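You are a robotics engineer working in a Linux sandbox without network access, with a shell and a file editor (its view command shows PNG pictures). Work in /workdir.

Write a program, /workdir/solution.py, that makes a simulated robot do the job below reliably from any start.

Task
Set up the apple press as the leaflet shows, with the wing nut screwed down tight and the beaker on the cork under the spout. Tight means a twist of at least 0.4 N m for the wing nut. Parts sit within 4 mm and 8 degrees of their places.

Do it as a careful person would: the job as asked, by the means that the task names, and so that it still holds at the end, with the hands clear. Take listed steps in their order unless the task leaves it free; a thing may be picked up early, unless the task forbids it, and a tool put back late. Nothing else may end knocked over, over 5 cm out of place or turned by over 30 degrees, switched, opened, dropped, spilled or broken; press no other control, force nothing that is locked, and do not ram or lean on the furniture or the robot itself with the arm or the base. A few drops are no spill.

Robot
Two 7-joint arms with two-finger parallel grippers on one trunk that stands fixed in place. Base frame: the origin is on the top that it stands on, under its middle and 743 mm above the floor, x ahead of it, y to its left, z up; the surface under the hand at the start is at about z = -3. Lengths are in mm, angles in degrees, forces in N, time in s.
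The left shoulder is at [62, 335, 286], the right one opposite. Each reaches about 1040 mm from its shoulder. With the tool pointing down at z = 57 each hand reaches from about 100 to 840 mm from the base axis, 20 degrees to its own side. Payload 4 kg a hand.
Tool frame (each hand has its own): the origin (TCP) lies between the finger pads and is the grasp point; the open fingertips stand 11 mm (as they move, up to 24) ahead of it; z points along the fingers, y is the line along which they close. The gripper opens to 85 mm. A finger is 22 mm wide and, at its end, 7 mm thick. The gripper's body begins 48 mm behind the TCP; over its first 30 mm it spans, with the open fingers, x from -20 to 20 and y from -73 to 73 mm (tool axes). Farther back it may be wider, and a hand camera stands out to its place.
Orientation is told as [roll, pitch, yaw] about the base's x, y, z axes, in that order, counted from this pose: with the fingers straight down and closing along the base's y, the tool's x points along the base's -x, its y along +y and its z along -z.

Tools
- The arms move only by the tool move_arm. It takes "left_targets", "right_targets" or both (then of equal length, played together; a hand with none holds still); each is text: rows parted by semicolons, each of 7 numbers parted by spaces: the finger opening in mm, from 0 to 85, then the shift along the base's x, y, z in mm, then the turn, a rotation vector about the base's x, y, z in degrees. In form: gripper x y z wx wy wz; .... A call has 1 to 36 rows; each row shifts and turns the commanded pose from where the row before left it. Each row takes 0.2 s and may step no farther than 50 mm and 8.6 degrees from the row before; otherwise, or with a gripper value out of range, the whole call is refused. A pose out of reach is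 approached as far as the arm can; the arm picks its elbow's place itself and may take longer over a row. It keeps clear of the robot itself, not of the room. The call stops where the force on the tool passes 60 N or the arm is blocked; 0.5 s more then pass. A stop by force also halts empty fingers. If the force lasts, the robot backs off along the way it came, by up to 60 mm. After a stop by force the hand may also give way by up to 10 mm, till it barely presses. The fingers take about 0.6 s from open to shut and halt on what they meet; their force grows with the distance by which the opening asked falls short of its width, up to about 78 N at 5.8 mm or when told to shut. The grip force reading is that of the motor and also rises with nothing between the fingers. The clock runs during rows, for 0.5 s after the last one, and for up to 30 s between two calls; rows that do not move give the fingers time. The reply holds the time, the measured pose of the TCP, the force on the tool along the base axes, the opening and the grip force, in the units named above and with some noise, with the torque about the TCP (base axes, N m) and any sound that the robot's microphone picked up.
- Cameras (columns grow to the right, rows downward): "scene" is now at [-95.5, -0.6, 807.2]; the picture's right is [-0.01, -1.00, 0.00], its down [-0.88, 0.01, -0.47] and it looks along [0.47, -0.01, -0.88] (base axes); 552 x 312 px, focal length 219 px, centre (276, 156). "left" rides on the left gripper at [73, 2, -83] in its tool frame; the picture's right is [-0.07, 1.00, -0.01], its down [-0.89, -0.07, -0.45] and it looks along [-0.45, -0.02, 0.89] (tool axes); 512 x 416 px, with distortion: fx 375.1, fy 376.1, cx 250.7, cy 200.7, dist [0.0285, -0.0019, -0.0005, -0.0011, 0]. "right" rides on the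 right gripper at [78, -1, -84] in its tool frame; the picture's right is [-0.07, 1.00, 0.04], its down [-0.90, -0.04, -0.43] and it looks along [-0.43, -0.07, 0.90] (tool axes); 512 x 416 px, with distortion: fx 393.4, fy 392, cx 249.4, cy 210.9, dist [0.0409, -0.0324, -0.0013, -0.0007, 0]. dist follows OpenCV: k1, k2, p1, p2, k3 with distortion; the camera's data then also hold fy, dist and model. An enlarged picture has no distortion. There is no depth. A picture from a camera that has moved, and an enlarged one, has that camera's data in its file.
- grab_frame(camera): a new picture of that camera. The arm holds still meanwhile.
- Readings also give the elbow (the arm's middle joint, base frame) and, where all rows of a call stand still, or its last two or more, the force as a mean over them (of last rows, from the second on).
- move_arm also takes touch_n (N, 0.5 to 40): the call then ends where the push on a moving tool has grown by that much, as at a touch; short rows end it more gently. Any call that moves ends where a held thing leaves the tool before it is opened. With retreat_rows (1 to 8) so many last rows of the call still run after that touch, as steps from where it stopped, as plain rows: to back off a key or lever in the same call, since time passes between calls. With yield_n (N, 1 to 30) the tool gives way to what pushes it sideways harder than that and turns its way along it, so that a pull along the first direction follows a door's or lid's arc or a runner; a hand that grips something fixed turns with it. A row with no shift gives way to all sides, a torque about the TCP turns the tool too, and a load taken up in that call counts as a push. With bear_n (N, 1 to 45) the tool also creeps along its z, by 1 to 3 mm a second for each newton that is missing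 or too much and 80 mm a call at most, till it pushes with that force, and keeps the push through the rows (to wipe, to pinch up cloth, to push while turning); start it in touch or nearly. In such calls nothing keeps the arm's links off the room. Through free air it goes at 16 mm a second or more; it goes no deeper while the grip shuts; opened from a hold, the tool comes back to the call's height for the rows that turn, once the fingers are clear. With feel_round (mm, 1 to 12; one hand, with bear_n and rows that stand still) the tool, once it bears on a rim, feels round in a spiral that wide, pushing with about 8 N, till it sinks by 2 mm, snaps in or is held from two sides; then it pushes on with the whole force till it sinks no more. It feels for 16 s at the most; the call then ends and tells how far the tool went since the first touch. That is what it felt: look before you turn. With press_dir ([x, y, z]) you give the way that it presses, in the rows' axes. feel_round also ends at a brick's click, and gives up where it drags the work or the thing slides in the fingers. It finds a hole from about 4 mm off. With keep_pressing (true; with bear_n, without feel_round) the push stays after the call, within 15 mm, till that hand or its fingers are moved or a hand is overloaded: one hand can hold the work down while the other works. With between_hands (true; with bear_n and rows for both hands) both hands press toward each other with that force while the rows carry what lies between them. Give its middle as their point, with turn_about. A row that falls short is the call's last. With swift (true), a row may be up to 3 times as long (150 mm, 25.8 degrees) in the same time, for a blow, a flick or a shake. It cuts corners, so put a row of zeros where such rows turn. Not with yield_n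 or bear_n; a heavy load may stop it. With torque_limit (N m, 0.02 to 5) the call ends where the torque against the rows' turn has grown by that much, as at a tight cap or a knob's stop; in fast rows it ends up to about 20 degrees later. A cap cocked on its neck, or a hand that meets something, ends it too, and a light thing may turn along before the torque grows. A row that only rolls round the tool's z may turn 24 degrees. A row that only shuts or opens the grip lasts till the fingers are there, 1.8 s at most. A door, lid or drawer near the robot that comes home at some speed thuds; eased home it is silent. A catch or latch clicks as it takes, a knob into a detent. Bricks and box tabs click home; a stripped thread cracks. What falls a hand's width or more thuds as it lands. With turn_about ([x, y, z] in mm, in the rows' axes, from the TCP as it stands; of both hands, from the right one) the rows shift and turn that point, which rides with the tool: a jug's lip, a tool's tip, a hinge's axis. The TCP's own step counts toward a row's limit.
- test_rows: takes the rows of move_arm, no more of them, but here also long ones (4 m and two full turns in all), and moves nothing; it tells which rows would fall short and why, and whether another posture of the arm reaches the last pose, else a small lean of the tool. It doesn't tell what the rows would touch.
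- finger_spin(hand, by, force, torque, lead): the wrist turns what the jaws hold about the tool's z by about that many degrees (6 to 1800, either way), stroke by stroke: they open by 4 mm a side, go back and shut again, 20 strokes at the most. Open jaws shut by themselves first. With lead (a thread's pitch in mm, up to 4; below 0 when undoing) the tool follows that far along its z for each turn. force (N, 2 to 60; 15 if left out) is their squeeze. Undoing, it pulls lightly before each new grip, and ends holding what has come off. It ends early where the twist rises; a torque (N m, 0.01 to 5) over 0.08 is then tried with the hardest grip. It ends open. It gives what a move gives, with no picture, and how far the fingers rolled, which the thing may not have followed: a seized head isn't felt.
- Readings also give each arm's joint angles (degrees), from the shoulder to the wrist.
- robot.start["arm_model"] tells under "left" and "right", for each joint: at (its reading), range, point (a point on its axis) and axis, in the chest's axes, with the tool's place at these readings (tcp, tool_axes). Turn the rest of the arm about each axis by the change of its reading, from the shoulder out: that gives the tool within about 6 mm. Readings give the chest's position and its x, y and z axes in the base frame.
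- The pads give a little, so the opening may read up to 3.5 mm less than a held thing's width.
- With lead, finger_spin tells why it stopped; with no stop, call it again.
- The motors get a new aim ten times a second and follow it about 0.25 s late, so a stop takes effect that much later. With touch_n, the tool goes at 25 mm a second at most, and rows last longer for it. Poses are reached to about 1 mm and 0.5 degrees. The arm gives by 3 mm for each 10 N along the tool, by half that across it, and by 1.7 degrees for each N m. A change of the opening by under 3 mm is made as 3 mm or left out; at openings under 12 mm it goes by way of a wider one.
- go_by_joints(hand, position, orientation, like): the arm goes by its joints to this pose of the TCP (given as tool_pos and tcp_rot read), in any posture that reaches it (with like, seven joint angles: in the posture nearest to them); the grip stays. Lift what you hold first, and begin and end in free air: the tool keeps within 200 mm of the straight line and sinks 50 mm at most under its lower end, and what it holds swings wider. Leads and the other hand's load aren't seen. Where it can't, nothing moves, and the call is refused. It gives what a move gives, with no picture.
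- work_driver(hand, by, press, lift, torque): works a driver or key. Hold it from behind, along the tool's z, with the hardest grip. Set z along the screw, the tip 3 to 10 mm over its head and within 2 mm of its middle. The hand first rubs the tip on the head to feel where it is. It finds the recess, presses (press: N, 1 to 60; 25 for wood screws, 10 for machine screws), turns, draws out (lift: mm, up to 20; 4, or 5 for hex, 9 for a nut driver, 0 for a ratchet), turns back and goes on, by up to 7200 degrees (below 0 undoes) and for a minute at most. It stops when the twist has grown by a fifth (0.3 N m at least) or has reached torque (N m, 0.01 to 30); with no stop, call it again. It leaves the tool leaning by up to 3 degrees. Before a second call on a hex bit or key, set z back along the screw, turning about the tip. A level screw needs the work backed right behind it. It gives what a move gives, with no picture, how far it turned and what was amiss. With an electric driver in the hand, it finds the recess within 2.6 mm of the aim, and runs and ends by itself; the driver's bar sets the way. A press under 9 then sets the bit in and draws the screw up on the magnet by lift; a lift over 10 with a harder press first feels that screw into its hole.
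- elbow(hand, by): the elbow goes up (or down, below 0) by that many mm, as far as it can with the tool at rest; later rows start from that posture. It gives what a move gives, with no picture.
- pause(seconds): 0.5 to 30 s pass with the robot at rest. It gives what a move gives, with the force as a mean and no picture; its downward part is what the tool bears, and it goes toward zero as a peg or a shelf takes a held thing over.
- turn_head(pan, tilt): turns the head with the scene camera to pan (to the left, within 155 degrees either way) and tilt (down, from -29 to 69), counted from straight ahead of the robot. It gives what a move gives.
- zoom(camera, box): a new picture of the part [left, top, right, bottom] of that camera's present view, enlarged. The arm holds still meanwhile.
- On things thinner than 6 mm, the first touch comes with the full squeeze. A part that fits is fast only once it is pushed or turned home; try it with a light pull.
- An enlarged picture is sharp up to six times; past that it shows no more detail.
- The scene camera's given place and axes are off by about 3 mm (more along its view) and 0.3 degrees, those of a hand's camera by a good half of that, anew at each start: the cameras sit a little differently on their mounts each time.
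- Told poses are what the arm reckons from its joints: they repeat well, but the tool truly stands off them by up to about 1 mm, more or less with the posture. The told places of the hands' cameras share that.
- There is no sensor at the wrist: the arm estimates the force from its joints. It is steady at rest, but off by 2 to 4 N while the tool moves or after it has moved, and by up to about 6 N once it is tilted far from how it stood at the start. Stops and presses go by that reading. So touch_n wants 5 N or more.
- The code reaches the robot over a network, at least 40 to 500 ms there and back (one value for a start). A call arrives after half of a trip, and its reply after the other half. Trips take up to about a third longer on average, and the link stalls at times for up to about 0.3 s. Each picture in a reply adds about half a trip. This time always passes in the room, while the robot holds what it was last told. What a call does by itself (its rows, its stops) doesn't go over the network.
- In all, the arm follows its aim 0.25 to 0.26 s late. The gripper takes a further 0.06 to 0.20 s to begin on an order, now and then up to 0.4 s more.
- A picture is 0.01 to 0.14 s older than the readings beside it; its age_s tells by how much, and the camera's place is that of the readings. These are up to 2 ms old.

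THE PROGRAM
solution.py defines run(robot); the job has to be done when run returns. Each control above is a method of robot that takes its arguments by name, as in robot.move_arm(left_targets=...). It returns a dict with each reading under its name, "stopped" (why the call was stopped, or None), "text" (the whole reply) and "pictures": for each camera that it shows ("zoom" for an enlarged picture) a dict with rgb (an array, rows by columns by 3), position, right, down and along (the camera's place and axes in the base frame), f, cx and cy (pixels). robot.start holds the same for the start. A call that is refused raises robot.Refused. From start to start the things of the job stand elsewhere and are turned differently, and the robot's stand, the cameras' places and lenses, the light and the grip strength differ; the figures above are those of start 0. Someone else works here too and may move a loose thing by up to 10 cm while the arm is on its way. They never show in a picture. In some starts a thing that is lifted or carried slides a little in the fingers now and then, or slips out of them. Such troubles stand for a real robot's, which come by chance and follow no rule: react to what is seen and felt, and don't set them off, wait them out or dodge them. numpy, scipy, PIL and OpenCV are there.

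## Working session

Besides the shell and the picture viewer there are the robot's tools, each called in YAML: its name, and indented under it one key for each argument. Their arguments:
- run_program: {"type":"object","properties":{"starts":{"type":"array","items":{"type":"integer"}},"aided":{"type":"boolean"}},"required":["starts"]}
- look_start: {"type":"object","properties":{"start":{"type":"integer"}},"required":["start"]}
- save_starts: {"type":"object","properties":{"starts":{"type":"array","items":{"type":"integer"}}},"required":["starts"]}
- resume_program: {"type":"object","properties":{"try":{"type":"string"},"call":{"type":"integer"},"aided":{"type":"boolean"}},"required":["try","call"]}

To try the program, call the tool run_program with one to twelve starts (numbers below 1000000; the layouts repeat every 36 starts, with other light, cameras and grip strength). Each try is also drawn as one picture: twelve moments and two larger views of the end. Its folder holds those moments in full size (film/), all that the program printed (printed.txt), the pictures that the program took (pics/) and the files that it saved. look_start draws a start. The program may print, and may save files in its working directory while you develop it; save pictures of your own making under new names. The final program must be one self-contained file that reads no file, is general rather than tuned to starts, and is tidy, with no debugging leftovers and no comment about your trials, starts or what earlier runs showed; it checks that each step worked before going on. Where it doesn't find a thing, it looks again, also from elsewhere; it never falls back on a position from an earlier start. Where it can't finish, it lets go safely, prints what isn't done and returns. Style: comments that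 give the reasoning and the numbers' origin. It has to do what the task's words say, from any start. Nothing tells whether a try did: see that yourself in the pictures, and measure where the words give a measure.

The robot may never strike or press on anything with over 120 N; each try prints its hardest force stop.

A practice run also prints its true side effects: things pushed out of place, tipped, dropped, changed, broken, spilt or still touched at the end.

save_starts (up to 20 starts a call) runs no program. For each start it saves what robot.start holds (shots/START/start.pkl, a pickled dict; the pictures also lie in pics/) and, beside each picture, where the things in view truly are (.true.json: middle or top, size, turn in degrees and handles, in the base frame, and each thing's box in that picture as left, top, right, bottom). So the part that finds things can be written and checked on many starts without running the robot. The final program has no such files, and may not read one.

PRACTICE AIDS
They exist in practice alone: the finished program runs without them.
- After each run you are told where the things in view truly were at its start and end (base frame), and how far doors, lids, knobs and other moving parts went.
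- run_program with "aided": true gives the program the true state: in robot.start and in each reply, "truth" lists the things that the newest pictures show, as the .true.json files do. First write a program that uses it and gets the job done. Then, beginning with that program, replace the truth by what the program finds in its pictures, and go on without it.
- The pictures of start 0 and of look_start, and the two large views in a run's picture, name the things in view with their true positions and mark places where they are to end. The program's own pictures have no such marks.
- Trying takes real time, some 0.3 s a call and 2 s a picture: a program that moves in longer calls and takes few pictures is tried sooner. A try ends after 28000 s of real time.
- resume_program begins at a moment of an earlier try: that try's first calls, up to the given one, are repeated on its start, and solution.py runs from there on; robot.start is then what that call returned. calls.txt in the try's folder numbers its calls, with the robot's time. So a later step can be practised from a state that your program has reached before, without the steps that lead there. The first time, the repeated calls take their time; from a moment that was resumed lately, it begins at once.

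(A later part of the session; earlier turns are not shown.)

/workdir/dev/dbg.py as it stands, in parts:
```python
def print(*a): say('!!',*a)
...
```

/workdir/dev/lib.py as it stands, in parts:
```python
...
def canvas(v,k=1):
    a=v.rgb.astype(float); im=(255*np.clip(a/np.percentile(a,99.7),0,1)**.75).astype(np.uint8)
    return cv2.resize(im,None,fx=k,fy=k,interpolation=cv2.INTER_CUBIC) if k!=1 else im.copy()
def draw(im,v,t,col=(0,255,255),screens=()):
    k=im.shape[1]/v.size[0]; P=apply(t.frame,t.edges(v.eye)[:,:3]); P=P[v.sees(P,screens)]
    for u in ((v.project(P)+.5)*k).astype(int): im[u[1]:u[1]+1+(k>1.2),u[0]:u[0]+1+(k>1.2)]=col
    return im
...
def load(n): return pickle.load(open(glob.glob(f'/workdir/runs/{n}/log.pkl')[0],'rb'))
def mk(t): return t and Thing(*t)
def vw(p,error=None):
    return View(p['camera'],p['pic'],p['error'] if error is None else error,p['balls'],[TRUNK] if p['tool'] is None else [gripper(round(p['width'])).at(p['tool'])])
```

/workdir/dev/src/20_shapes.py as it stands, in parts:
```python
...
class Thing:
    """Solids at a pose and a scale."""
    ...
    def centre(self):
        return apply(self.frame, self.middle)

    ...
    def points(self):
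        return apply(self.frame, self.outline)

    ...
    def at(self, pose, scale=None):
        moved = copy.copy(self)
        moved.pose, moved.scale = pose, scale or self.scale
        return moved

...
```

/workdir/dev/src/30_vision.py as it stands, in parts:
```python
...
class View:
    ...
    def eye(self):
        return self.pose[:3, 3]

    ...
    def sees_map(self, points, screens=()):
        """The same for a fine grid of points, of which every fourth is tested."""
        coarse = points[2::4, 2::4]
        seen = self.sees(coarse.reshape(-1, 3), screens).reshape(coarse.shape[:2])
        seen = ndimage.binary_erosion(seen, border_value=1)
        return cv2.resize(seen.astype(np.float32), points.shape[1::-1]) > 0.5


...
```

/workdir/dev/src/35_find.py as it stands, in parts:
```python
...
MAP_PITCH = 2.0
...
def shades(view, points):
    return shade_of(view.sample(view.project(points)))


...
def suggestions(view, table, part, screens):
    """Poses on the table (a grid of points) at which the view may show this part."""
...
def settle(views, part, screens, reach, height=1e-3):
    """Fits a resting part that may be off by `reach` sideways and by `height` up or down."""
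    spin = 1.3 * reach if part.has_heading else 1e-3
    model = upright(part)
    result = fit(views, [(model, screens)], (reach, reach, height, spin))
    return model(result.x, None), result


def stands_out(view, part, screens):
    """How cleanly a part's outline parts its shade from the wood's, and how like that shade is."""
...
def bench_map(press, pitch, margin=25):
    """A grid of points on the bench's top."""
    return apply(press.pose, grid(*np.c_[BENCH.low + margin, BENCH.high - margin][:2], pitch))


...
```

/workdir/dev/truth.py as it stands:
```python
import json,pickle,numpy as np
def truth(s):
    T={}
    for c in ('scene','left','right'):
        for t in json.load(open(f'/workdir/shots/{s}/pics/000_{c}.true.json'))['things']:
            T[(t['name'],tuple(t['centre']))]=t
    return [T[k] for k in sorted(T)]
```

View /workdir/dev/v.png

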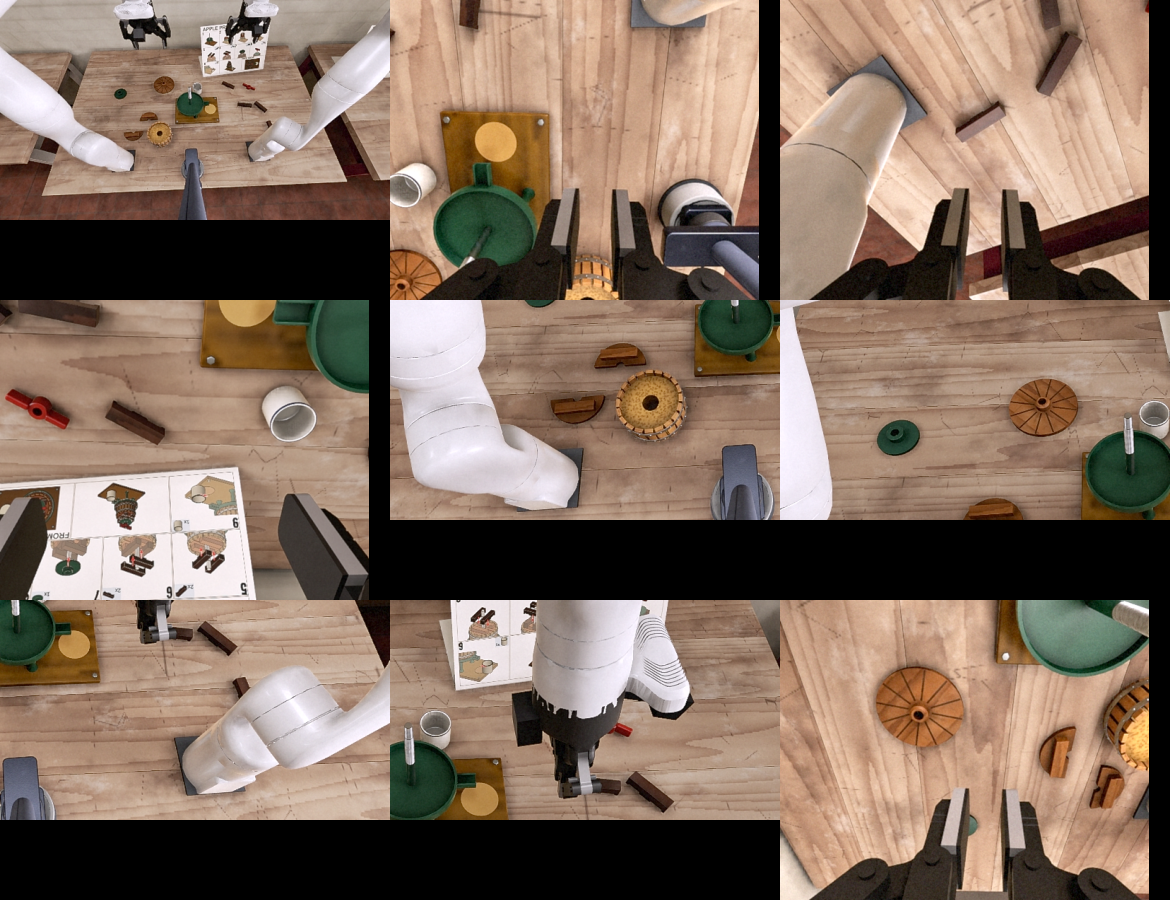

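```bash
cd /workdir/dev; export OMP_NUM_THREADS=1 OPENBLAS_NUM_THREADS=1; cat > t22.py <<'E'
from lib import *
r,k,kind=sys.argv[1],int(sys.argv[2]),sys.argv[3]
L=load(r); p=L['pics'][k]; v=vw(p); press=mk(p['press']); things=[press]+[mk(t) for t in p['loose']+p['fitted']]
bench=bench_map(press,MAP_PITCH); seen=v.sees_map(bench,things)
table=bench[ndimage.find_objects(ndimage.maximum_filter(seen,41).astype(int))[0]]
s=Thing(kind,np.eye(4),press.scale); im=canvas(v)
for score,pose in suggestions(v,table,s,things):
    part,res=settle([v],s.at(pose),things,4); c,l=stands_out(v,part,things)
    print(round(score,2),part.centre,'sup %.2f sh %.2f clean %.2f like %.2f'%(res.support,res.share,c,l)); draw(im,v,part)
    pts=part.points[part.points[:,2]>part.centre[2]]; pts=(pts+part.centre)/2; print('   shade',np.median(shades(v,pts[None])[0],axis=0),'wood',np.median(shades(v,bench[seen][None,::50])[0],axis=0))
print([(t['name'],t['centre']) for t in p['truth'] or []])
cv2.imwrite('v.png',im[...,::-1])
E
python3 t22.py 033_start28 24 block; python3 t22.py 033_start28 56 block; cat src/30_vision.py
```

```text
0.71 [ 184.24 -432.48    5.33] sup 0.66 sh 1.00 clean 0.49 like 0.62
   shade [4.54 0.25 0.06] wood [4.92 0.22 0.17]
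0.66 [ 110.4  -345.91    5.33] sup 0.57 sh 0.77 clean 0.68 like 0.50
   shade [ 4.21  0.02 -0.03] wood [4.92 0.22 0.17]
0.58 [ 110.27 -322.22    5.33] sup 0.59 sh 0.83 clean 0.00 like 0.00
   shade [ 4.13  0.04 -0.02] wood [4.92 0.22 0.17]
0.51 [  91.28 -381.72    5.33] sup 0.39 sh 0.67 clean 0.44 like 0.69
   shade [4.45 0.11 0.04] wood [4.92 0.22 0.17]
0.5 [ 323.11 -374.07    5.33] sup 0.38 sh 0.82 clean 0.56 like 0.68
   shade [4.19 0.26 0.2 ] wood [4.92 0.22 0.17]
0.46 [  83.03 -284.21    5.33] sup 0.40 sh 0.83 clean 0.63 like 0.78
   shade [4.23 0.12 0.04] wood [4.92 0.22 0.17]
[('drain board', [508.0, 144.0, 5.0]), ('press basket', [175.0, 153.0, 28.0]), ('half-moon plate', [186.0, 300.0, 6.0]), ('half-moon plate', [297.0, 224.0, 6.0]), ('notched block', [327.0, -321.0, 4.0]), ('notched block', [471.0, -250.0, 4.0]), ('notched block', [308.0, -409.0, 4.0]), ('notched block', [177.0, -432.0, 4.0]), ('pressure plate', [460.0, 405.0, 4.0]), ('enamel beaker', [447.0, -57.0, 19.0]), ('wing nut', [448.0, -372.0, 6.0])]
0.66 [-14.82  91.26   5.33] sup 0.48 sh 0.65 clean 0.65 like 0.47
   shade [ 3.58  0.02 -0.14] wood [4.73 0.25 0.2 ]
0.54 [ 108.46 -320.5     5.33] sup 0.60 sh 0.82 clean 0.00 like 0.00
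   shade [ 4.15  0.03 -0.02] wood [4.73 0.25 0.2 ]
0.54 [16.87 70.66  5.33] sup 0.48 sh 1.00 clean 0.54 like 0.52
   shade [ 3.52  0.03 -0.14] wood [4.73 0.25 0.2 ]
0.48 [  84.1  -284.46    5.33] sup 0.48 sh 0.84 clean 0.00 like 0.00
   shade [4.22 0.11 0.05] wood [4.73 0.25 0.2 ]
0.48 [43.38  1.03  5.33] sup 0.54 sh 0.89 clean 0.17 like 0.84
   shade [3.88 0.21 0.21] wood [4.73 0.25 0.2 ]
0.26 [206.68   8.42   5.33] sup 0.81 sh 1.00 clean 0.82 like 0.67
   shade [4.39 0.31 0.22] wood [4.73 0.25 0.2 ]
[('drain board', [318.0, -9.0, 83.0]), ('press basket', [319.0, -9.0, 113.0]), ('half-moon plate', [292.0, -9.0, 143.0]), ('half-moon plate', [343.0, -11.0, 143.0]), ('notched block', [327.0, -321.0, 4.0]), ('notched block', [471.0, -250.0, 4.0]), ('notched block', [308.0, -409.0, 4.0]), ('notched block', [177.0, -432.0, 4.0]), ('pressure plate', [460.0, 405.0, 4.0]), ('enamel beaker', [447.0, -57.0, 19.0]), ('wing nut', [448.0, -372.0, 6.0])]


# --------------------------------------------------------------------------------------
# Measuring in pictures: a thing's edges are laid over the picture and moved until they
# lie on its steps of colour. Steps are taken between logarithms, so that neither the
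# light nor a colour cast matters.
# --------------------------------------------------------------------------------------

CLEAR_STEP = 0.04   # a step of log colour per pixel that stands out of the cameras' grain


class View:
    """A picture without distortion, and what of the robot stood in the way when it was taken."""

    def __init__(self, camera, picture, error=(0, 0, 0), balls=None, hands=()):
        self.camera, self.balls, self.hands = camera, balls, list(hands)
        self.pose = shift(*(np.array(picture["position"]) + error))
        self.pose[:3, :3] = np.c_[picture["right"], picture["down"], picture["along"]]
        self.focal = picture["f"]
        self.tool = self.width = None   # of the hand that took it
        self.ignored = None             # marks pixels that are not to count
        self.middle = np.array([picture["cx"], picture["cy"]]) - 0.5
        self.rgb = np.asarray(picture["rgb"])
        self.size = np.array(self.rgb.shape[1::-1])

    @property
    def eye(self):
        return self.pose[:3, 3]

    def image(self):
        floor = 6 + 0.1 * np.median(self.rgb)   # keeps the grain in dark places small
        return np.log(cv2.GaussianBlur(self.rgb.astype(np.float32), (0, 0), 0.7) + float(floor))

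    def project(self, points):
        local = (points - self.eye) @ self.pose[:3, :3]
        return local[..., :2] / np.maximum(local[..., 2:], 1) * self.focal + self.middle

    def sample(self, pixels):
        """The log colour at an array (rows, columns, 2) of pixels."""
        return cv2.remap(self.image, pixels.astype(np.float32), None, cv2.INTER_LINEAR,
                         borderMode=cv2.BORDER_REPLICATE)

    def sees(self, points, screens=()):
        pixels = self.project(points)
        seen = np.all((pixels > 2) & (pixels < self.size - 3), axis=1)
        if self.ignored is not None:
            seen[seen] = self.ignored[tuple(pixels[seen].round().astype(int).T[::-1])] == 0
        if self.balls is not None:
            seen[seen] = ~balls_hide(self.balls, points[seen], self.eye)
        for screen in [*self.hands, *screens]:
            seen[seen] = ~screen.hides(points[seen], self.eye)
        return seen

    def sees_map(self, points, screens=()):
        """The same for a fine grid of points, of which every fourth is tested."""
        coarse = points[2::4, 2::4]
        seen = self.sees(coarse.reshape(-1, 3), screens).reshape(coarse.shape[:2])
        seen = ndimage.binary_erosion(seen, border_value=1)
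        return cv2.resize(seen.astype(np.float32), points.shape[1::-1]) > 0.5


class Probe:
    """One thing's visible edges in one view, with the picture's steps across each of them."""

    def __init__(self, view, place, x, screens, reach):
        thing = place(x, view)
        edges = thing.edges(view.eye)
        self.share = 0.0
        if len(edges):
            seen = view.sees(apply(thing.frame, edges[:, :3]), screens)
            edges, self.share = edges[seen], seen.mean()
        self.count = len(edges)
        if not self.count:
            return
        self.points = points = apply(thing.frame, edges[:, :3])
        pixels = view.project(points)
        along = view.project(apply(thing.frame, edges[:, :3] + edges[:, 3:])) - pixels
        along /= norm(along)[:, None] + 1e-9
        across = along[:, ::-1] * [1, -1]
        self.pixels = pixels
        self.per_mm = view.focal / np.median(norm(points - view.eye))
        # How far each edge point moves across its edge for a unit of each parameter.
        self.slopes = np.stack(
            [np.sum((view.project(apply(place(x + step, view).frame, edges[:, :3])) - pixels)
                    * across, axis=1) / 1e-3 for step in 1e-3 * np.eye(len(x))], axis=1)
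        span = np.ceil(min(reach * self.per_mm, 150) + 4)
        self.offsets = np.arange(-span, span + 0.1, 0.5)
        line = pixels[:, None] + across[:, None] * self.offsets[:, None]
        colour = sum(view.sample(line + along[:, None] * k) for k in (-1.5, 0, 1.5)) / 3
        steps = 2 * norm(ndimage.gaussian_filter1d(colour, 1.2, axis=1, order=1))
        self.strength = steps ** 2 / (steps ** 2 + CLEAR_STEP ** 2)
        self.peaks = self.strength * (steps >= ndimage.maximum_filter1d(steps, 5, axis=1))

    def nearest(self, width):
        """For each edge point, the offset and the weight of the best step near it."""
        width = max(width * self.per_mm, 1.0)
        score = self.peaks * np.exp(-0.5 * (self.offsets / width) ** 2)
        return self.offsets[score.argmax(axis=1)], score.max(axis=1)

    def votes(self, changes, width):
        """How well the edges would lie on steps after each of these parameter changes."""
        width = 2 * max(width * self.per_mm, 1.0)
        bell = np.exp(-0.5 * (np.arange(-int(2 * width), int(2 * width) + 1) / width) ** 2)
        spread = np.exp(ndimage.grey_dilation(np.log(self.peaks + 0.02),
                                              structure=np.log(bell)[None], mode="nearest"))
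        rows = np.arange(0, self.count, 1 + self.count // 250)
        columns = 2 * (changes @ self.slopes[rows].T - self.offsets[0]) + 0.5
        columns = np.clip(columns, 0, len(self.offsets) - 1).astype(int)
        return spread[rows, columns].mean(axis=1) * self.count


Fit = collections.namedtuple("Fit", "x support share probes")


def fit(views, models, spread, search=None, start=None):
    """Finds the parameters x that lay the models' edges on the pictures.

    A model is (place, screens): place(x, view) gives the thing, and the screens may hide it.
    `spread` is how far each parameter is expected to be from 0. A wide random search over
    `search` comes first, because an edge easily locks on to its neighbour; least squares
    follow. Support is the mean weight of the edges (0 to 1), share the part of them in sight.
    """
    spread = np.array(spread, float)
    search = spread if search is None else np.array(search, float)
    x = np.zeros(len(spread)) if start is None else np.array(start, float)
    random = np.random.default_rng(0)

    def probe(reach):
        probes = [Probe(view, place, x, screens, reach)
                  for view in views for place, screens in models]
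        return [p for p in probes if p.count]

    for part in (1.0, 0.4) if search.any() else ():
        probes = probe(4 * part * search.max())
        if probes:
            draws = np.vstack([np.zeros(len(x)), random.normal(size=(2500, len(x)))])
            changes = draws * search * part
            votes = sum(p.votes(changes, 0.2 * part * search.max()) for p in probes)
            x = x + changes[np.argmax(votes * (1 - 0.01 * norm(draws * (search > 0)) ** 2))]
    for width in (1.0, 0.7, 0.5, 0.4, 0.4):
        probes = probe(3 * width)
        if not probes:
            return Fit(x, 0.0, 0.0, [])
        matrix, pull = np.diag(spread ** -2.0), -x / spread ** 2
        for p in probes:
            offset, weight = p.nearest(width)
            # An edge point is good to a pixel, and to 0.6 mm for the sake of the bevels; as
            # neighbours err alike, all of them count as 30 at the most.
            weight = weight / (1 + (0.6 * p.per_mm) ** 2) * min(1, 30 / p.count)
            matrix += p.slopes.T @ (p.slopes * weight[:, None])
            pull += p.slopes.T @ (offset * weight)
        x = x + np.linalg.solve(matrix, pull)
    support = np.concatenate([p.nearest(0.6)[1] for p in probes]).mean()
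    return Fit(x, support, max(p.share for p in probes), probes)


def grid(x_range, y_range, pitch):
    """Points (rows, columns, 3) over a rectangle at z = 0."""
    x, y = np.meshgrid(np.arange(*x_range, pitch), np.arange(*y_range, pitch), indexing="ij")
    return np.dstack([x, y, 0.0 * x])


def find_tray(view):
    """The middle of the press's tray: a green disc of 150 mm with no green around it."""
    points = grid((-200, 950), (-800, 800), 5) + [0, 0, TRAY_FLOOR]
    seen = view.sees(points.reshape(-1, 3)).reshape(points.shape[:2])
    if not seen.any():
        return None
    colour = view.sample(view.project(points))
    green = colour[..., 1] - colour[..., 0]
    green = np.clip((green - np.median(green[seen]) - 0.15) / 0.2, 0, 1) * seen
    radius = norm(grid((-110, 111), (-110, 111), 5))
    disc, ring = radius < 70, (radius > 88) & (radius < 110)
    score = cv2.filter2D(green, -1, disc / disc.sum() - ring / ring.sum())
    return points.reshape(-1, 3)[score.argmax()] if score.max() > 0.3 else None


def fit_press(view, wide, tray):
    """The press's place, turn and scale, from an enlarged picture and one of the whole bench."""
    found = []
    for scale in (0.94, 1.0, 1.06):
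        # Up or down the line of sight to the tray at this scale; then all the way round.
        ray = tray - view.eye
        x, y, _ = view.eye + ray * (scale * 86 + TABLE_GUESS - view.eye[2]) / ray[2]
        bowl = Thing("press", shift(x, y, TABLE_GUESS), scale, SOLIDS["press"][2:4])
        result = fit([view], [(sized(bowl), ())], (6, 6, 1e-3, 2))
        found.append((result.support, sized(bowl)(result.x, view)))
    bowl = max(found, key=SCORE)[1]
    board = Thing("press", bowl.pose, bowl.scale, [SOLIDS["press"][k] for k in (0, 1, 4)])
    bench = Thing("bench", bowl.pose, solids=[BENCH])
    scores = []
    for yaw in range(0, 360, 2):
        probes = [(Probe(picture, sized(thing), np.array([0, 0, yaw, 0.0]), [bowl], 3 * slack), slack)
                  for picture, thing, slack in ((view, board, 2), (wide, bench, 6))]
        scores.append(sum(p.nearest(slack)[1].sum() / (p.count + 40)
                          for p, slack in probes if p.count))
    press = Thing("press", bowl.pose @ turn(z=2 * np.argmax(scores)), bowl.scale)
    result = fit([view], [(sized(press), ())], (2, 2, 2, 1))
    return sized(press)(result.x, view), result


TABLE_GUESS = -3.0   # the task's height of the table, till it is measured


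def sized(thing):
    """A model that slides (x, y), turns (yaw) and grows (percent) on the table."""
    return lambda x, view: thing.at(stepped(thing.pose, (x[0], x[1], 0), (0, 0, x[2])),
                                    thing.scale * (1 + x[3] / 100))


def upright(thing):
    """A model that shifts (x, y, z) and turns about the vertical."""
    return lambda x, view: thing.at(stepped(thing.pose, x[:3], (0, 0, x[3])))


def floating(thing):
    """A model that shifts (x, y, z) and turns about all three axes, round its middle."""
    pivot = shift(*thing.centre)
    return lambda x, view: thing.at(shift(*x[:3]) @ pivot @ turn(*x[3:]) @ inverse(pivot)
                                    @ thing.pose)


def gripped(held):
    """A model that shifts (x, y, z) in the tool frame and turns about the pads' ends."""
    pivot = shift(z=15)
    return lambda x, view: held.at(view.tool @ shift(*x[:3]) @ pivot @ turn(*x[3:])
                                   @ inverse(pivot) @ held.pose)


def pad(width, side):
    """A finger's pad: black rubber on a grey plate.

    It is built four times too large and scaled down, which puts more points on its short edges.
    """
    tip, y = fingertip(width), width / 2
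    corners = [((-PAD_HALF, side * (y + a), tip - PAD_LENGTH), (PAD_HALF, side * (y + b), tip))
               for a, b in ((0, PAD_RUBBER), (PAD_RUBBER, PAD_THICK))]
    return Thing("hand", np.eye(4), 1 / 4, [Box(*np.multiply(each, 4)) for each in corners])


def fit_pads(views):
    """How far a hand's camera is from its told place (tool axes), by where it sees the pads."""
    def finger(side):
        pads = {view: pad(view.width, side) for view in views}
        return lambda x, view: pads[view].at(view.tool @ shift(x[0], x[1] + side * x[3], x[2]))

    # Only the pads' ends tell the error along the fingers, so that needs several first guesses.
    results = [fit(views, [(finger(-1), ()), (finger(1), ())], (3, 3, 6, 0.3), (2, 2, 1.5, 0.3),
                   (0, 0, z, 0)) for z in (0, -3, 3, -6, 6)]
    result = max(results, key=lambda each: each.support)
    return -result.x[:3], result
```

```bash
cd /workdir/dev; export OMP_NUM_THREADS=1 OPENBLAS_NUM_THREADS=1; cp v.png v2.png; python3 t22.py 033_start28 24 block >/dev/null; python3 -c "
import cv2,numpy as np
cv2.imwrite('v.png',np.hstack([cv2.imread('v.png'),cv2.imread('v2.png')]))"; cat src/20_shapes.py
```

```text
# --------------------------------------------------------------------------------------
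# The kit and the hand as solids. The kit's sizes were measured in enlarged pictures from
# several sides, at scale 1; the whole kit may be some percent larger or smaller. Each
# part's origin is on its underside. The press's origin is on the table under the spindle,
# with x along the spout; a half-moon's origin is the middle of its circle.
# --------------------------------------------------------------------------------------

TRAY_FLOOR, TRAY_RIM, SPINDLE_TOP = 82, 94, 246
CORK_X, CORK_TOP = 118, 13

SOLIDS = {
    "press": [Box((-90, -84.5, 0), (164.5, 84.5, 12)),                  # base board
              Tube(0, 33, 12.7, CORK_TOP, centre=(CORK_X, 0)),
              Tube(0, 71.1, 77, TRAY_FLOOR), Tube(71, 75, 77, TRAY_RIM),
              Box((75, -11, 72), (106, 11, 87)),                        # spout
              Tube(0, 7, TRAY_FLOOR, 216), Tube(0, 5.7, 216, 243),      # shank and thread
              Tube(0, 4.8, 243, SPINDLE_TOP),                           # plain tip
              *(Tube(0, 7.5, 12, 77, centre=at, rings=[(11, 12)])       # legs, with wider feet
                for at in ((-55, 0), (27.5, 47.6), (27.5, -47.6)))],
    "drain board": [Tube(13.9, 67, 0, 8), Tube(8, 14, 0, 19), Tube(8, 11, 19, 22)],
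    "basket": [Tube(55, 61, 0, 70), Tube(15.5, 55.1, 0, 54),            # staves and pulp
               Tube(60.9, 62, 6, 16), Tube(60.9, 62, 48, 58)],          # hoops
    "half-moon": [Tube(9, 53, 0, 9.6, y_from=1), Box((-38, 14, 9.5), (38, 34, 23.5))],
    "block": [Notched((-42, -10, 0), (42, 10, 20), 4, [(-42, -36), (-12, 12), (36, 42)])],
    "pressure plate": [Tube(15.9, 39, 0, 6, rings=[(39, 0), (39, 6), (16.1, 6)]),
                       Tube(8, 16, 0, 20, rings=[(10, 0), (8, 20), (16, 20)])],
    "wing nut": [Tube(6.3, 13, 0, 19.5), Box((12.3, -4.4, 4.7), (41.5, 4.4, 23)),
                 Box((-12.3, -4.4, 4.7), (-41.5, 4.4, 23))],
    "beaker": [Tube(0, 25.8, 0, 3, rings=[(25.5, 3)]),                  # floor
               Tube(25.7, 28, 0, 51.5,                                  # wall, with a blue band
                    rings=[(28, 0), (28, 47.3), (28, 51.5), (25.7, 51.5)])],
}
ROUND = ("drain board", "basket", "pressure plate", "beaker")
THREADED = ("drain board", "basket", "pressure plate", "wing nut")   # go over the spindle
# Turns (about x and y) that lay a part on the other faces on which it can rest.
OVER, SIDE, END = (180, 0), (90, 0), (0, -90)
FACES = {"half-moon": [OVER, SIDE, (133, 0), (-90, 0)], "block": [SIDE, OVER, END],
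         "pressure plate": [OVER], "wing nut": [SIDE, OVER], "beaker": [END, OVER]}

# The press is bolted square to its bench, so the bench is told in the press's frame. Behind
# it are the wall and a shelf on brackets; to both sides stand benches with other things.
BENCH = Box((-675, -395, -1), (715, 500, 0))
SURROUNDINGS = [*(Box((-1500, y, z), (1500, 700, 1500))
                  for y, z in ((515, -50), (460, 605), (410, 660), (365, 715))),
                Box((-1500, -400, -50), (-890, 500, 300)), Box((930, -400, -50), (1500, 500, 300))]
# The leaflet is an A3 sheet that leans back; the thick slab takes in the easel behind it.
SHEET, EASEL = Box((-211, 0, 0), (211, 1, 298)), Box((-214, -3, 0), (214, 170, 301))
SHEET_LEAN = 27


class Thing:
    """Solids at a pose and a scale."""

    def __init__(self, kind, pose, scale=1.0, solids=None):
        self.kind, self.pose, self.scale = kind, pose, scale
        self.solids = solids or SOLIDS[kind]
        self.outline = np.vstack([solid.rims[:, :3] for solid in self.solids])
        self.middle = (self.outline.min(axis=0) + self.outline.max(axis=0)) / 2
        self.reach = norm(self.outline - self.middle).max()

    @property
    def frame(self):
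        return self.pose * [self.scale, self.scale, self.scale, 1]

    @property
    def centre(self):
        return apply(self.frame, self.middle)

    @property
    def radius(self):
        return self.reach * self.scale

    @property
    def points(self):
        return apply(self.frame, self.outline)

    @property
    def foot(self):
        """The point under its middle, as low as its lowest edge."""
        return np.r_[self.centre[:2], self.points[:, 2].min()]

    @property
    def has_heading(self):
        """Whether a turn about the vertical would show."""
        return self.kind not in ROUND or abs(self.pose[2, 2]) < 0.9

    @property
    def balls(self):
        """Balls that enclose the edges, one for each cell of a coarse grid."""
        cells = np.floor((self.outline - self.middle * [1, 1, 0]) / 40)
        groups = [self.points[(cells == cell).all(axis=1)] for cell in np.unique(cells, axis=0)]
        return np.array([[*group.mean(axis=0), norm(group - group.mean(axis=0)).max()]
                         for group in groups])

    def at(self, pose, scale=None):
        moved = copy.copy(self)
        moved.pose, moved.scale = pose, scale or self.scale
        return moved

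    def distance(self, points):
        local = apply(inverse(self.frame), points)
        return self.scale * np.min([solid.distance(local) for solid in self.solids], axis=0)

    def gap_to(self, other, far=30.0):
        """The free gap to another thing, below 0 where they overlap and `far` at the most."""
        gap = far
        if norm(self.centre - other.centre) < self.radius + other.radius + far:
            for a, b in ((self, other), (other, self)):
                points = a.points
                near = points[norm(points - b.centre) < b.radius + far]
                gap = min(gap, b.distance(near).min(initial=far))
        return gap

    def hides(self, points, eye):
        hidden = np.zeros(len(points), bool)
        near = balls_hide(np.r_[self.centre, self.radius + 2][None], points, eye)
        if near.any():
            back = inverse(self.frame)
            local, eye = apply(back, points[near]), apply(back, eye)
            hidden[near] = np.any([solid.hides(local, eye) for solid in self.solids], axis=0)
        return hidden

    def edges(self, eye):
        """Edge points and directions, in the thing's own frame, that face this eye."""
        eye = apply(inverse(self.frame), eye)
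        edges = np.vstack([solid.edges(eye) for solid in self.solids])
        return edges[~np.any([solid.hides(edges[:, :3], eye) for solid in self.solids], axis=0)]


def faces(part):
    """The poses in which a part rests over the origin, the upright one first."""
    turns = [turn(x, y) for x, y in [(0, 0), *FACES.get(part.kind, ())]]
    return [shift(*-part.at(pose).foot) @ pose for pose in turns]


def twins(kind, pose, free=False):
    """The poses in which a part looks the same, or all turns if its turn is free."""
    pitch = 20 if free or kind in ROUND else 360 if kind == "half-moon" else 180
    return [pose @ turn(z=yaw) for yaw in range(0, 360, pitch)]


def nearest_twin(part, pose):
    """Of the poses in which the part looks as it does now, the least turned from this one."""
    if part.kind in ROUND:
        return part.pose @ turn(z=yaw_of(inverse(part.pose) @ pose))
    return min(twins(part.kind, part.pose), key=lambda twin: norm(step_between(pose, twin)[1]))


def apart(a, b):
    """How far the edges of two things of a kind are from one another."""
    return cdist(a.points[::7], b.points).min(axis=1).max()


def around(thing, margin):
    """Points that enclose a thing with a margin."""
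    return (thing.points[::5, None] + margin * np.vstack([np.eye(3), -np.eye(3)])).reshape(-1, 3)


def balls_hide(balls, points, eye):
    """Which points lie behind any of the balls (rows of x, y, z, radius)."""
    rays, centres = points - eye, balls[:, :3] - eye
    square = np.sum(rays ** 2, axis=1)[:, None]
    dots = rays @ centres.T
    t = np.clip(dots / square, 0, 1)
    miss = np.sum(centres ** 2, axis=1) - 2 * t * dots + t * t * square
    return (miss < balls[:, 3] ** 2).any(axis=1)


def fingertip(opening):
    """How far the tips stand ahead of the TCP: each finger swings on a link of 57 mm."""
    return np.sqrt(57.15 ** 2 - (opening / 2 - 5) ** 2) - 32.4


PAD_HALF, PAD_LENGTH, PAD_THICK, PAD_RUBBER = 11, 37.5, 6.65, 1.55


@functools.lru_cache(maxsize=None)
def gripper(opening, camera=None):
    """The gripper in its tool frame, as the other hand's camera shows it from two sides."""
    y, tip = opening / 2, fingertip(opening)
    solids = [Box((-20, -73, -100), (20, 73, -48)), Tube(0, 39, -170, -100),
              Box((-55, -18, -126), (-31, 18, -84))]                    # plug housing
    for side in (-1, 1):
        solids += [Box((-PAD_HALF, side * y, tip - PAD_LENGTH),
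                       (PAD_HALF, side * (y + PAD_THICK), tip)),
                   Box((-7.5, side * (y + 6), tip - 40), (7.5, side * (y + 12.5), tip - 5)),
                   Box((-14, side * y, tip - 56), (14, side * (y + 31), tip - 38)),
                   Box((-18, side * y, -60), (18, side * min(73, y + 46), tip - 53))]
    if camera:
        x, y, z = camera
        solids += [Box((x - 16, y - 18, z - 34), (x + 26, y + 18, z + 8)),
                   Box((35, -12, -134), (x, 12, z - 16)),               # its bracket
                   Box((35, -50, -170), (80, 50, -138))]                # the wrist's housing
    return Thing("hand", np.eye(4), solids=solids)
```

View /workdir/dev/v.png

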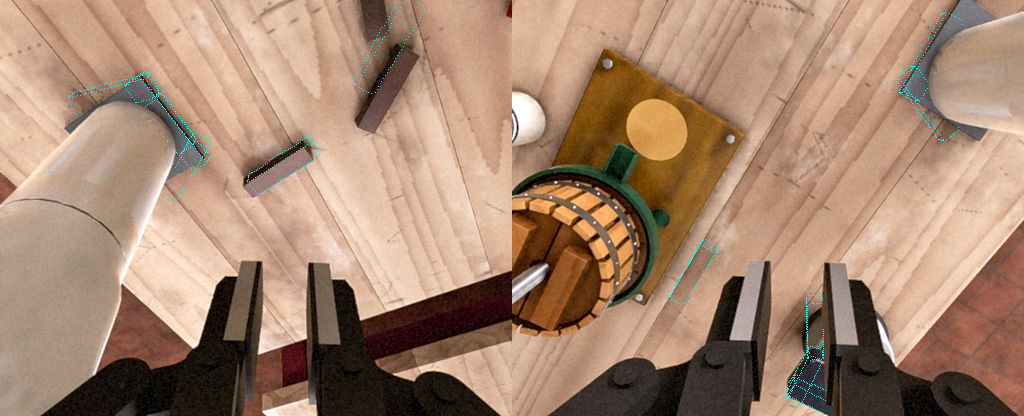

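```bash
cd /workdir/dev; cp -r src src_c6; cat src/50_plan.py
```

```text
# --------------------------------------------------------------------------------------
# Planning: which postures keep clear of everything, and the way from one to the next.
# --------------------------------------------------------------------------------------

FAR = 80.0          # gaps wider than this are all equally good
SWING_GAP = 25.0    # go_by_joints may miss a posture by some degrees, the elbow by about this
LINK_GAP = 12.0     # rows are followed more closely
CLUTTER = 55.0      # with SWING_GAP, swings pass over any part, even one that has been moved
LINKS = len(LINK_BALLS)
WALLS = Thing("walls", np.eye(4), solids=SURROUNDINGS)
# Till the leaflet has been found, the arms keep out of all the space where it can stand.
BACK_STRIP = Thing("leaflet", np.eye(4), solids=[Box((-675, 200, 0), (715, 500, 290))])


def ball_gaps(a, b):
    """The smallest gap from each ball of a (..., n, 4) to the balls b (m, 4) or (..., m, 4)."""
    if b.ndim == 2:
        apart = cdist(a[..., :3].reshape(-1, 3), b[:, :3]) - b[:, 3]
        return apart.min(axis=1).reshape(a.shape[:-1]) - a[..., 3]
    a, b = a[..., :, None, :], b[..., None, :, :]
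    return (norm(a[..., :3] - b[..., :3]) - a[..., 3] - b[..., 3]).min(axis=-1)


class NoWay(Trouble):
    """No free way was found; the arms are in free air."""


Course = collections.namedtuple("Course", "index postures cost")


class Room:
    """What is known of the table and the things on it."""

    def __init__(self, arms):
        self.arms, self.random = arms, np.random.default_rng(0)
        self.press = self.leaflet = None
        self.loose = []      # parts that lie about
        self.fitted = []     # parts that are in their places
        self.setbacks = 0    # at the present step; each one makes the next plan more random
        self.feet = [Thing("foot", shift(*arm.chain.foot), solids=[FOOT_PLATE]) for arm in arms]

    @property
    def table(self):
        return self.press.pose[2, 3] if self.press else TABLE_GUESS

    @property
    def things(self):
        if not self.press:
            return [TRUNK]
        return [TRUNK, *self.feet, self.press, WALLS.at(self.press.pose),
                self.leaflet or BACK_STRIP.at(self.press.pose), *self.loose, *self.fitted]

    def other(self, arm):
        return next(each for each in self.arms if each is not arm)

    @property
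    def posts(self):
        return np.vstack([MAST, *(arm.post for arm in self.arms)])

    def room_gaps(self, balls, without=None):
        centres, radii = balls[..., :3], balls[..., 3]
        gaps = np.minimum(FAR, centres[..., 2] - radii - self.table - CLUTTER)
        for thing in self.things:
            near = norm(centres - thing.centre) < thing.radius + radii + FAR
            if thing is not without and near.any():
                gaps[near] = np.minimum(gaps[near], thing.distance(centres[near]) - radii[near])
        return gaps

    def gaps(self, arm, postures, held=None, both=False, without=None):
        """The gap round each of the arm's balls; with `both`, to the other arm as it stands."""
        balls = arm.balls(postures, held)
        other = self.other(arm)
        robot = np.vstack([MAST, other.post, other.body[:None if both else 0]])
        gaps = np.minimum(self.room_gaps(balls, without), ball_gaps(balls, robot))
        gaps[:, FOREARM:] = np.minimum(gaps[:, FOREARM:], ball_gaps(balls[:, FOREARM:], arm.post))
        gaps[:, LINKS:] = np.minimum(gaps[:, LINKS:],
                                     ball_gaps(balls[:, LINKS:], balls[:, :FOREARM - 1]))
        # The nearer to the shoulder, the less a ball strays, and the less of a gap it needs.
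        gaps[:, :SHOULDER] = FAR
        gaps[:, SHOULDER:SHOULDER + 7] += np.linspace(40, 0, 7)
        return np.minimum(gaps, FAR)

    def hand_gap(self, hand, without=None):
        """The gap round a gripper or a part, by its true shape."""
        gaps = [hand.gap_to(thing) for thing in self.things if thing is not without]
        posts = self.posts
        return min(*gaps, (hand.distance(posts[:, :3]) - posts[:, 3]).min() - LINK_GAP)

    def cramped(self, arm):
        """Whether the arm stands so near the shelf that its elbow cannot point straight up."""
        return self.room_gaps(arm.balls(np.zeros(7))[0, SHOULDER + 4:FOREARM]).min() < SWING_GAP

    def reach(self, arm, poses, margin):
        """A random elbow-up posture for each pose, and which of them exist.

        The wrist keeps to one of its two folds, so that no swing has to tip the hand over, and
        the arm to one turn about the vertical, so that none has to go round the back.
        """
        to = poses[:, :3, 3] - arm.chain.foot
        seeds = self.random.normal([0, 15, 0, 90, 0, 70, 0], [10, 30, 50, 20, 30, 20, 0],
                                   (len(poses), 7))
        # The first joint turns the arm toward the pose, and the third one turns it back.
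        seeds[:, 0] += np.degrees(np.arctan2(to[:, 1], to[:, 0])) * arm.chain.axes[0, 2] + seeds[:, 2]
        seeds[:, 6] = self.random.uniform(-170, 170, len(poses))
        postures, good = arm.chain.solve(seeds, poses, margin=margin)
        # The shoulder can be turned over without a change of shape: take the nearer reading.
        over = postures * [1, -1, 1, 1, 1, 1, 1]
        over[:, [0, 2]] = wrap(over[:, [0, 2]] + 180)
        nearer = ((norm(over - arm.posture) < norm(postures - arm.posture))
                  & (np.abs(over[:, :3]).max(axis=1) < 160))
        if self.cramped(arm):   # the way to the other reading leads over the top
            nearer = over[:, 1] * arm.posture[1] > 0
            good &= ~nearer | (np.abs(over[:, :3]).max(axis=1) < 170)
        postures[nearer] = over[nearer]
        return postures, good & (postures[:, 5] > 0) & (np.abs(postures[:, 0] - postures[:, 2]) < 190)

    def strain(self, arm, postures, gaps):
        """The cost of postures near a joint's end, stretched, elbow out, or close to something."""
        ends = np.minimum(postures - arm.chain.ends[0], arm.chain.ends[1] - postures)
        return (np.square(np.maximum(0, 1 - ends / 20)).sum(axis=1) * 3
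                + np.square(np.maximum(0, 1 - np.abs(postures[:, [3, 5]]) / 35)).sum(axis=1) * 3
                + np.square(np.sin(np.radians(postures[:, 1:3])).prod(axis=1)) * 4
                + np.square(1 - gaps[:, :LINKS].min(axis=1) / FAR) * 2)

    def courses(self, arm, lines, first=None, last=None, without=None):
        """Postures in which the arm can follow straight lines, each a list of poses.

        The lines begin and end in free air, holding `first` and `last`.
        """
        if not lines:
            return []
        index = np.repeat(np.arange(len(lines)), 8 + 60 // len(lines))
        lines = np.array(lines)[index]
        postures, good = self.reach(arm, lines[:, 1], 5)
        trails, cost = np.zeros((len(index), 0, 7)), np.zeros(len(index))
        for k in range(lines.shape[1]):
            index, lines, trails, cost = index[good], lines[good], trails[good], cost[good]
            if not len(index):
                return []
            postures, good = arm.chain.solve(postures[good], lines[:, k], rounds=15)
            end = k in (0, lines.shape[1] - 1)
            gaps = self.gaps(arm, postures, (last if k else first) if end else None,
                             without=without if k else None)
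            good &= gaps.min(axis=1) > SWING_GAP if end else gaps[:, WRIST].min(axis=1) > LINK_GAP
            if k:
                good &= np.abs(postures - trails[:, -1]).max(axis=1) < 50
            good &= postures[:, 5] > 5
            trails = np.hstack([trails, postures[:, None]])
            cost = np.maximum(cost, self.strain(arm, postures, gaps))
        return [Course(*each) for each in zip(index[good], trails[good], cost[good])]

    def stations(self, arm, count=120):
        """Random free postures, high above the table, with the tool leaning as it does now."""
        found = []
        for _ in range(8):
            poses = []
            for bearing, yaw, reach, z in self.random.uniform((-2.4, -180, 180, 250),
                                                              (2.4, 180, 600, 540), (250, 4)):
                poses.append(turn(z=yaw) @ (arm.pose if arm.held else DOWN))
                poses[-1][:3, 3] = (arm.chain.foot
                                    + [reach * np.cos(bearing), reach * np.sin(bearing), z])
            postures, good = self.reach(arm, np.array(poses), 8)
            good &= self.gaps(arm, postures, arm.held, True).min(axis=1) > 1.5 * SWING_GAP
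            found += list(postures[good])
            if len(found) > count:
                break
        return np.reshape(found[:count], (-1, 7))

    def can_swing(self, arm, a, b):
        line = np.linspace(a, b, int(np.abs(b - a).max() / 2.5) + 3)
        if arm.held:
            # Parts stay about as level as they are at both ends, above all the full basket.
            up = arm.chain.forward(line)[0][:, 2, :3]
            to_first, to_last = np.degrees(np.arccos(np.clip(up[[0, -1]] @ up.T, -1, 1)))
            if (to_first + to_last - to_last[0]).max() > (35 if arm.held.kind == "basket" else 65):
                return False
        gaps = self.gaps(arm, line, arm.held, True)
        return (gaps >= np.minimum(SWING_GAP, np.minimum(gaps[0], gaps[-1]) - 3)).all()

    def route(self, arm, goal):
        """Postures that lead to the goal, by way of as few stations as it takes."""
        if self.can_swing(arm, arm.posture, goal):
            return [goal]
        nodes = np.vstack([arm.posture, goal, self.stations(arm),
                           *(self.above(arm, end) for end in (arm.posture, goal))])
        lengths = cdist(nodes, nodes) ** 2 + 90 ** 2   # short swings are more often free
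        free = set()
        for _ in range(600):
            before = dijkstra(lengths, indices=0, return_predecessors=True)[1]
            way = [1]
            while way[0] > 0:
                way.insert(0, before[way[0]])
            if way[0] < 0:
                break
            for a, b in zip(way, way[1:]):
                if (a, b) not in free and not self.can_swing(arm, nodes[a], nodes[b]):
                    lengths[a, b] = lengths[b, a] = 0
                    break
                free.add((a, b))
            else:
                for k in range(len(way) - 2, 0, -1):
                    if self.can_swing(arm, nodes[way[k - 1]], nodes[way[k + 1]]):
                        del way[k]
                return list(nodes[way[1:]])
        raise NoWay(f"no free way for the {arm.side} arm")

    def above(self, arm, posture):
        """Free postures a little above this one, which lead out of a narrow place."""
        pose = arm.chain.forward(posture)[0][0]
        poses = [stepped(pose, self.random.uniform((-80, -80, 40), (80, 80, 260)))
                 for _ in range(12)]
        postures = arm.chain.solve([posture] * len(poses), poses, margin=6)[0]
        return postures[self.gaps(arm, postures, arm.held, True).min(axis=1) > SWING_GAP]

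    def travel(self, arm, goal):
        for station in self.route(arm, goal) if norm(goal - arm.posture) > 0.1 else ():
            # Short swings stay within the bounds that go_by_joints sets for the tool's path.
            for posture in hops(arm.chain, arm.posture, station):
                arm.swing(posture)

    def make_way(self, arm, wanted, gap=80):
        """Takes an arm clear of the space (balls) that is wanted, and to its own side if it can."""
        def merit(posture):
            balls = arm.balls(posture)[0, FOREARM - 6:]
            inward = (balls[:, 1] * np.sign(arm.chain.foot[1])).min()
            return min(ball_gaps(balls, wanted).min(), 2 * gap) + 0.5 * min(inward - 230, 0)

        if merit(arm.posture) < gap:
            postures = sorted([arm.posture, *self.stations(arm)],
                              key=lambda each: 0.2 * norm(each - arm.posture) - merit(each))
            near = (each for each in postures
                    if merit(each) > min(gap, merit(postures[0]) - 20)
                    and self.can_swing(arm, arm.posture, each))
            self.travel(arm, next(near, postures[0]))

    def approach(self, line):
        """Brings an arm to the beginning of its line, with the other arm out of the way."""
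        other, wanted = self.other(line.arm), line.arm.balls(line.postures).reshape(-1, 4)
        for _ in range(3):
            with contextlib.suppress(NoWay):
                self.make_way(other, wanted)
                if ball_gaps(other.body[SHOULDER + 2:], wanted).min() > LINK_GAP:
                    return self.travel(line.arm, line.postures[0])
            # The arms may stand in each other's way: this one goes back first.
            self.make_way(line.arm, other.body)
        raise NoWay("the arms cannot pass each other")

    def try_approach(self, line):
        try:
            self.approach(line)
        except NoWay:
            return False
        return True


def hops(chain, a, b):
    """Splits a swing till the tool keeps near the straight line and hardly sinks."""
    path = chain.forward(np.linspace(a, b, 13))[0][:, :3, 3]
    stray = norm(path - np.linspace(path[0], path[-1], 13)).max()
    if stray < 150 and path[:, 2].min() > min(path[0, 2], path[-1, 2]) - 30:
        return [b]
    return hops(chain, a, (a + b) / 2) + hops(chain, (a + b) / 2, b)
```

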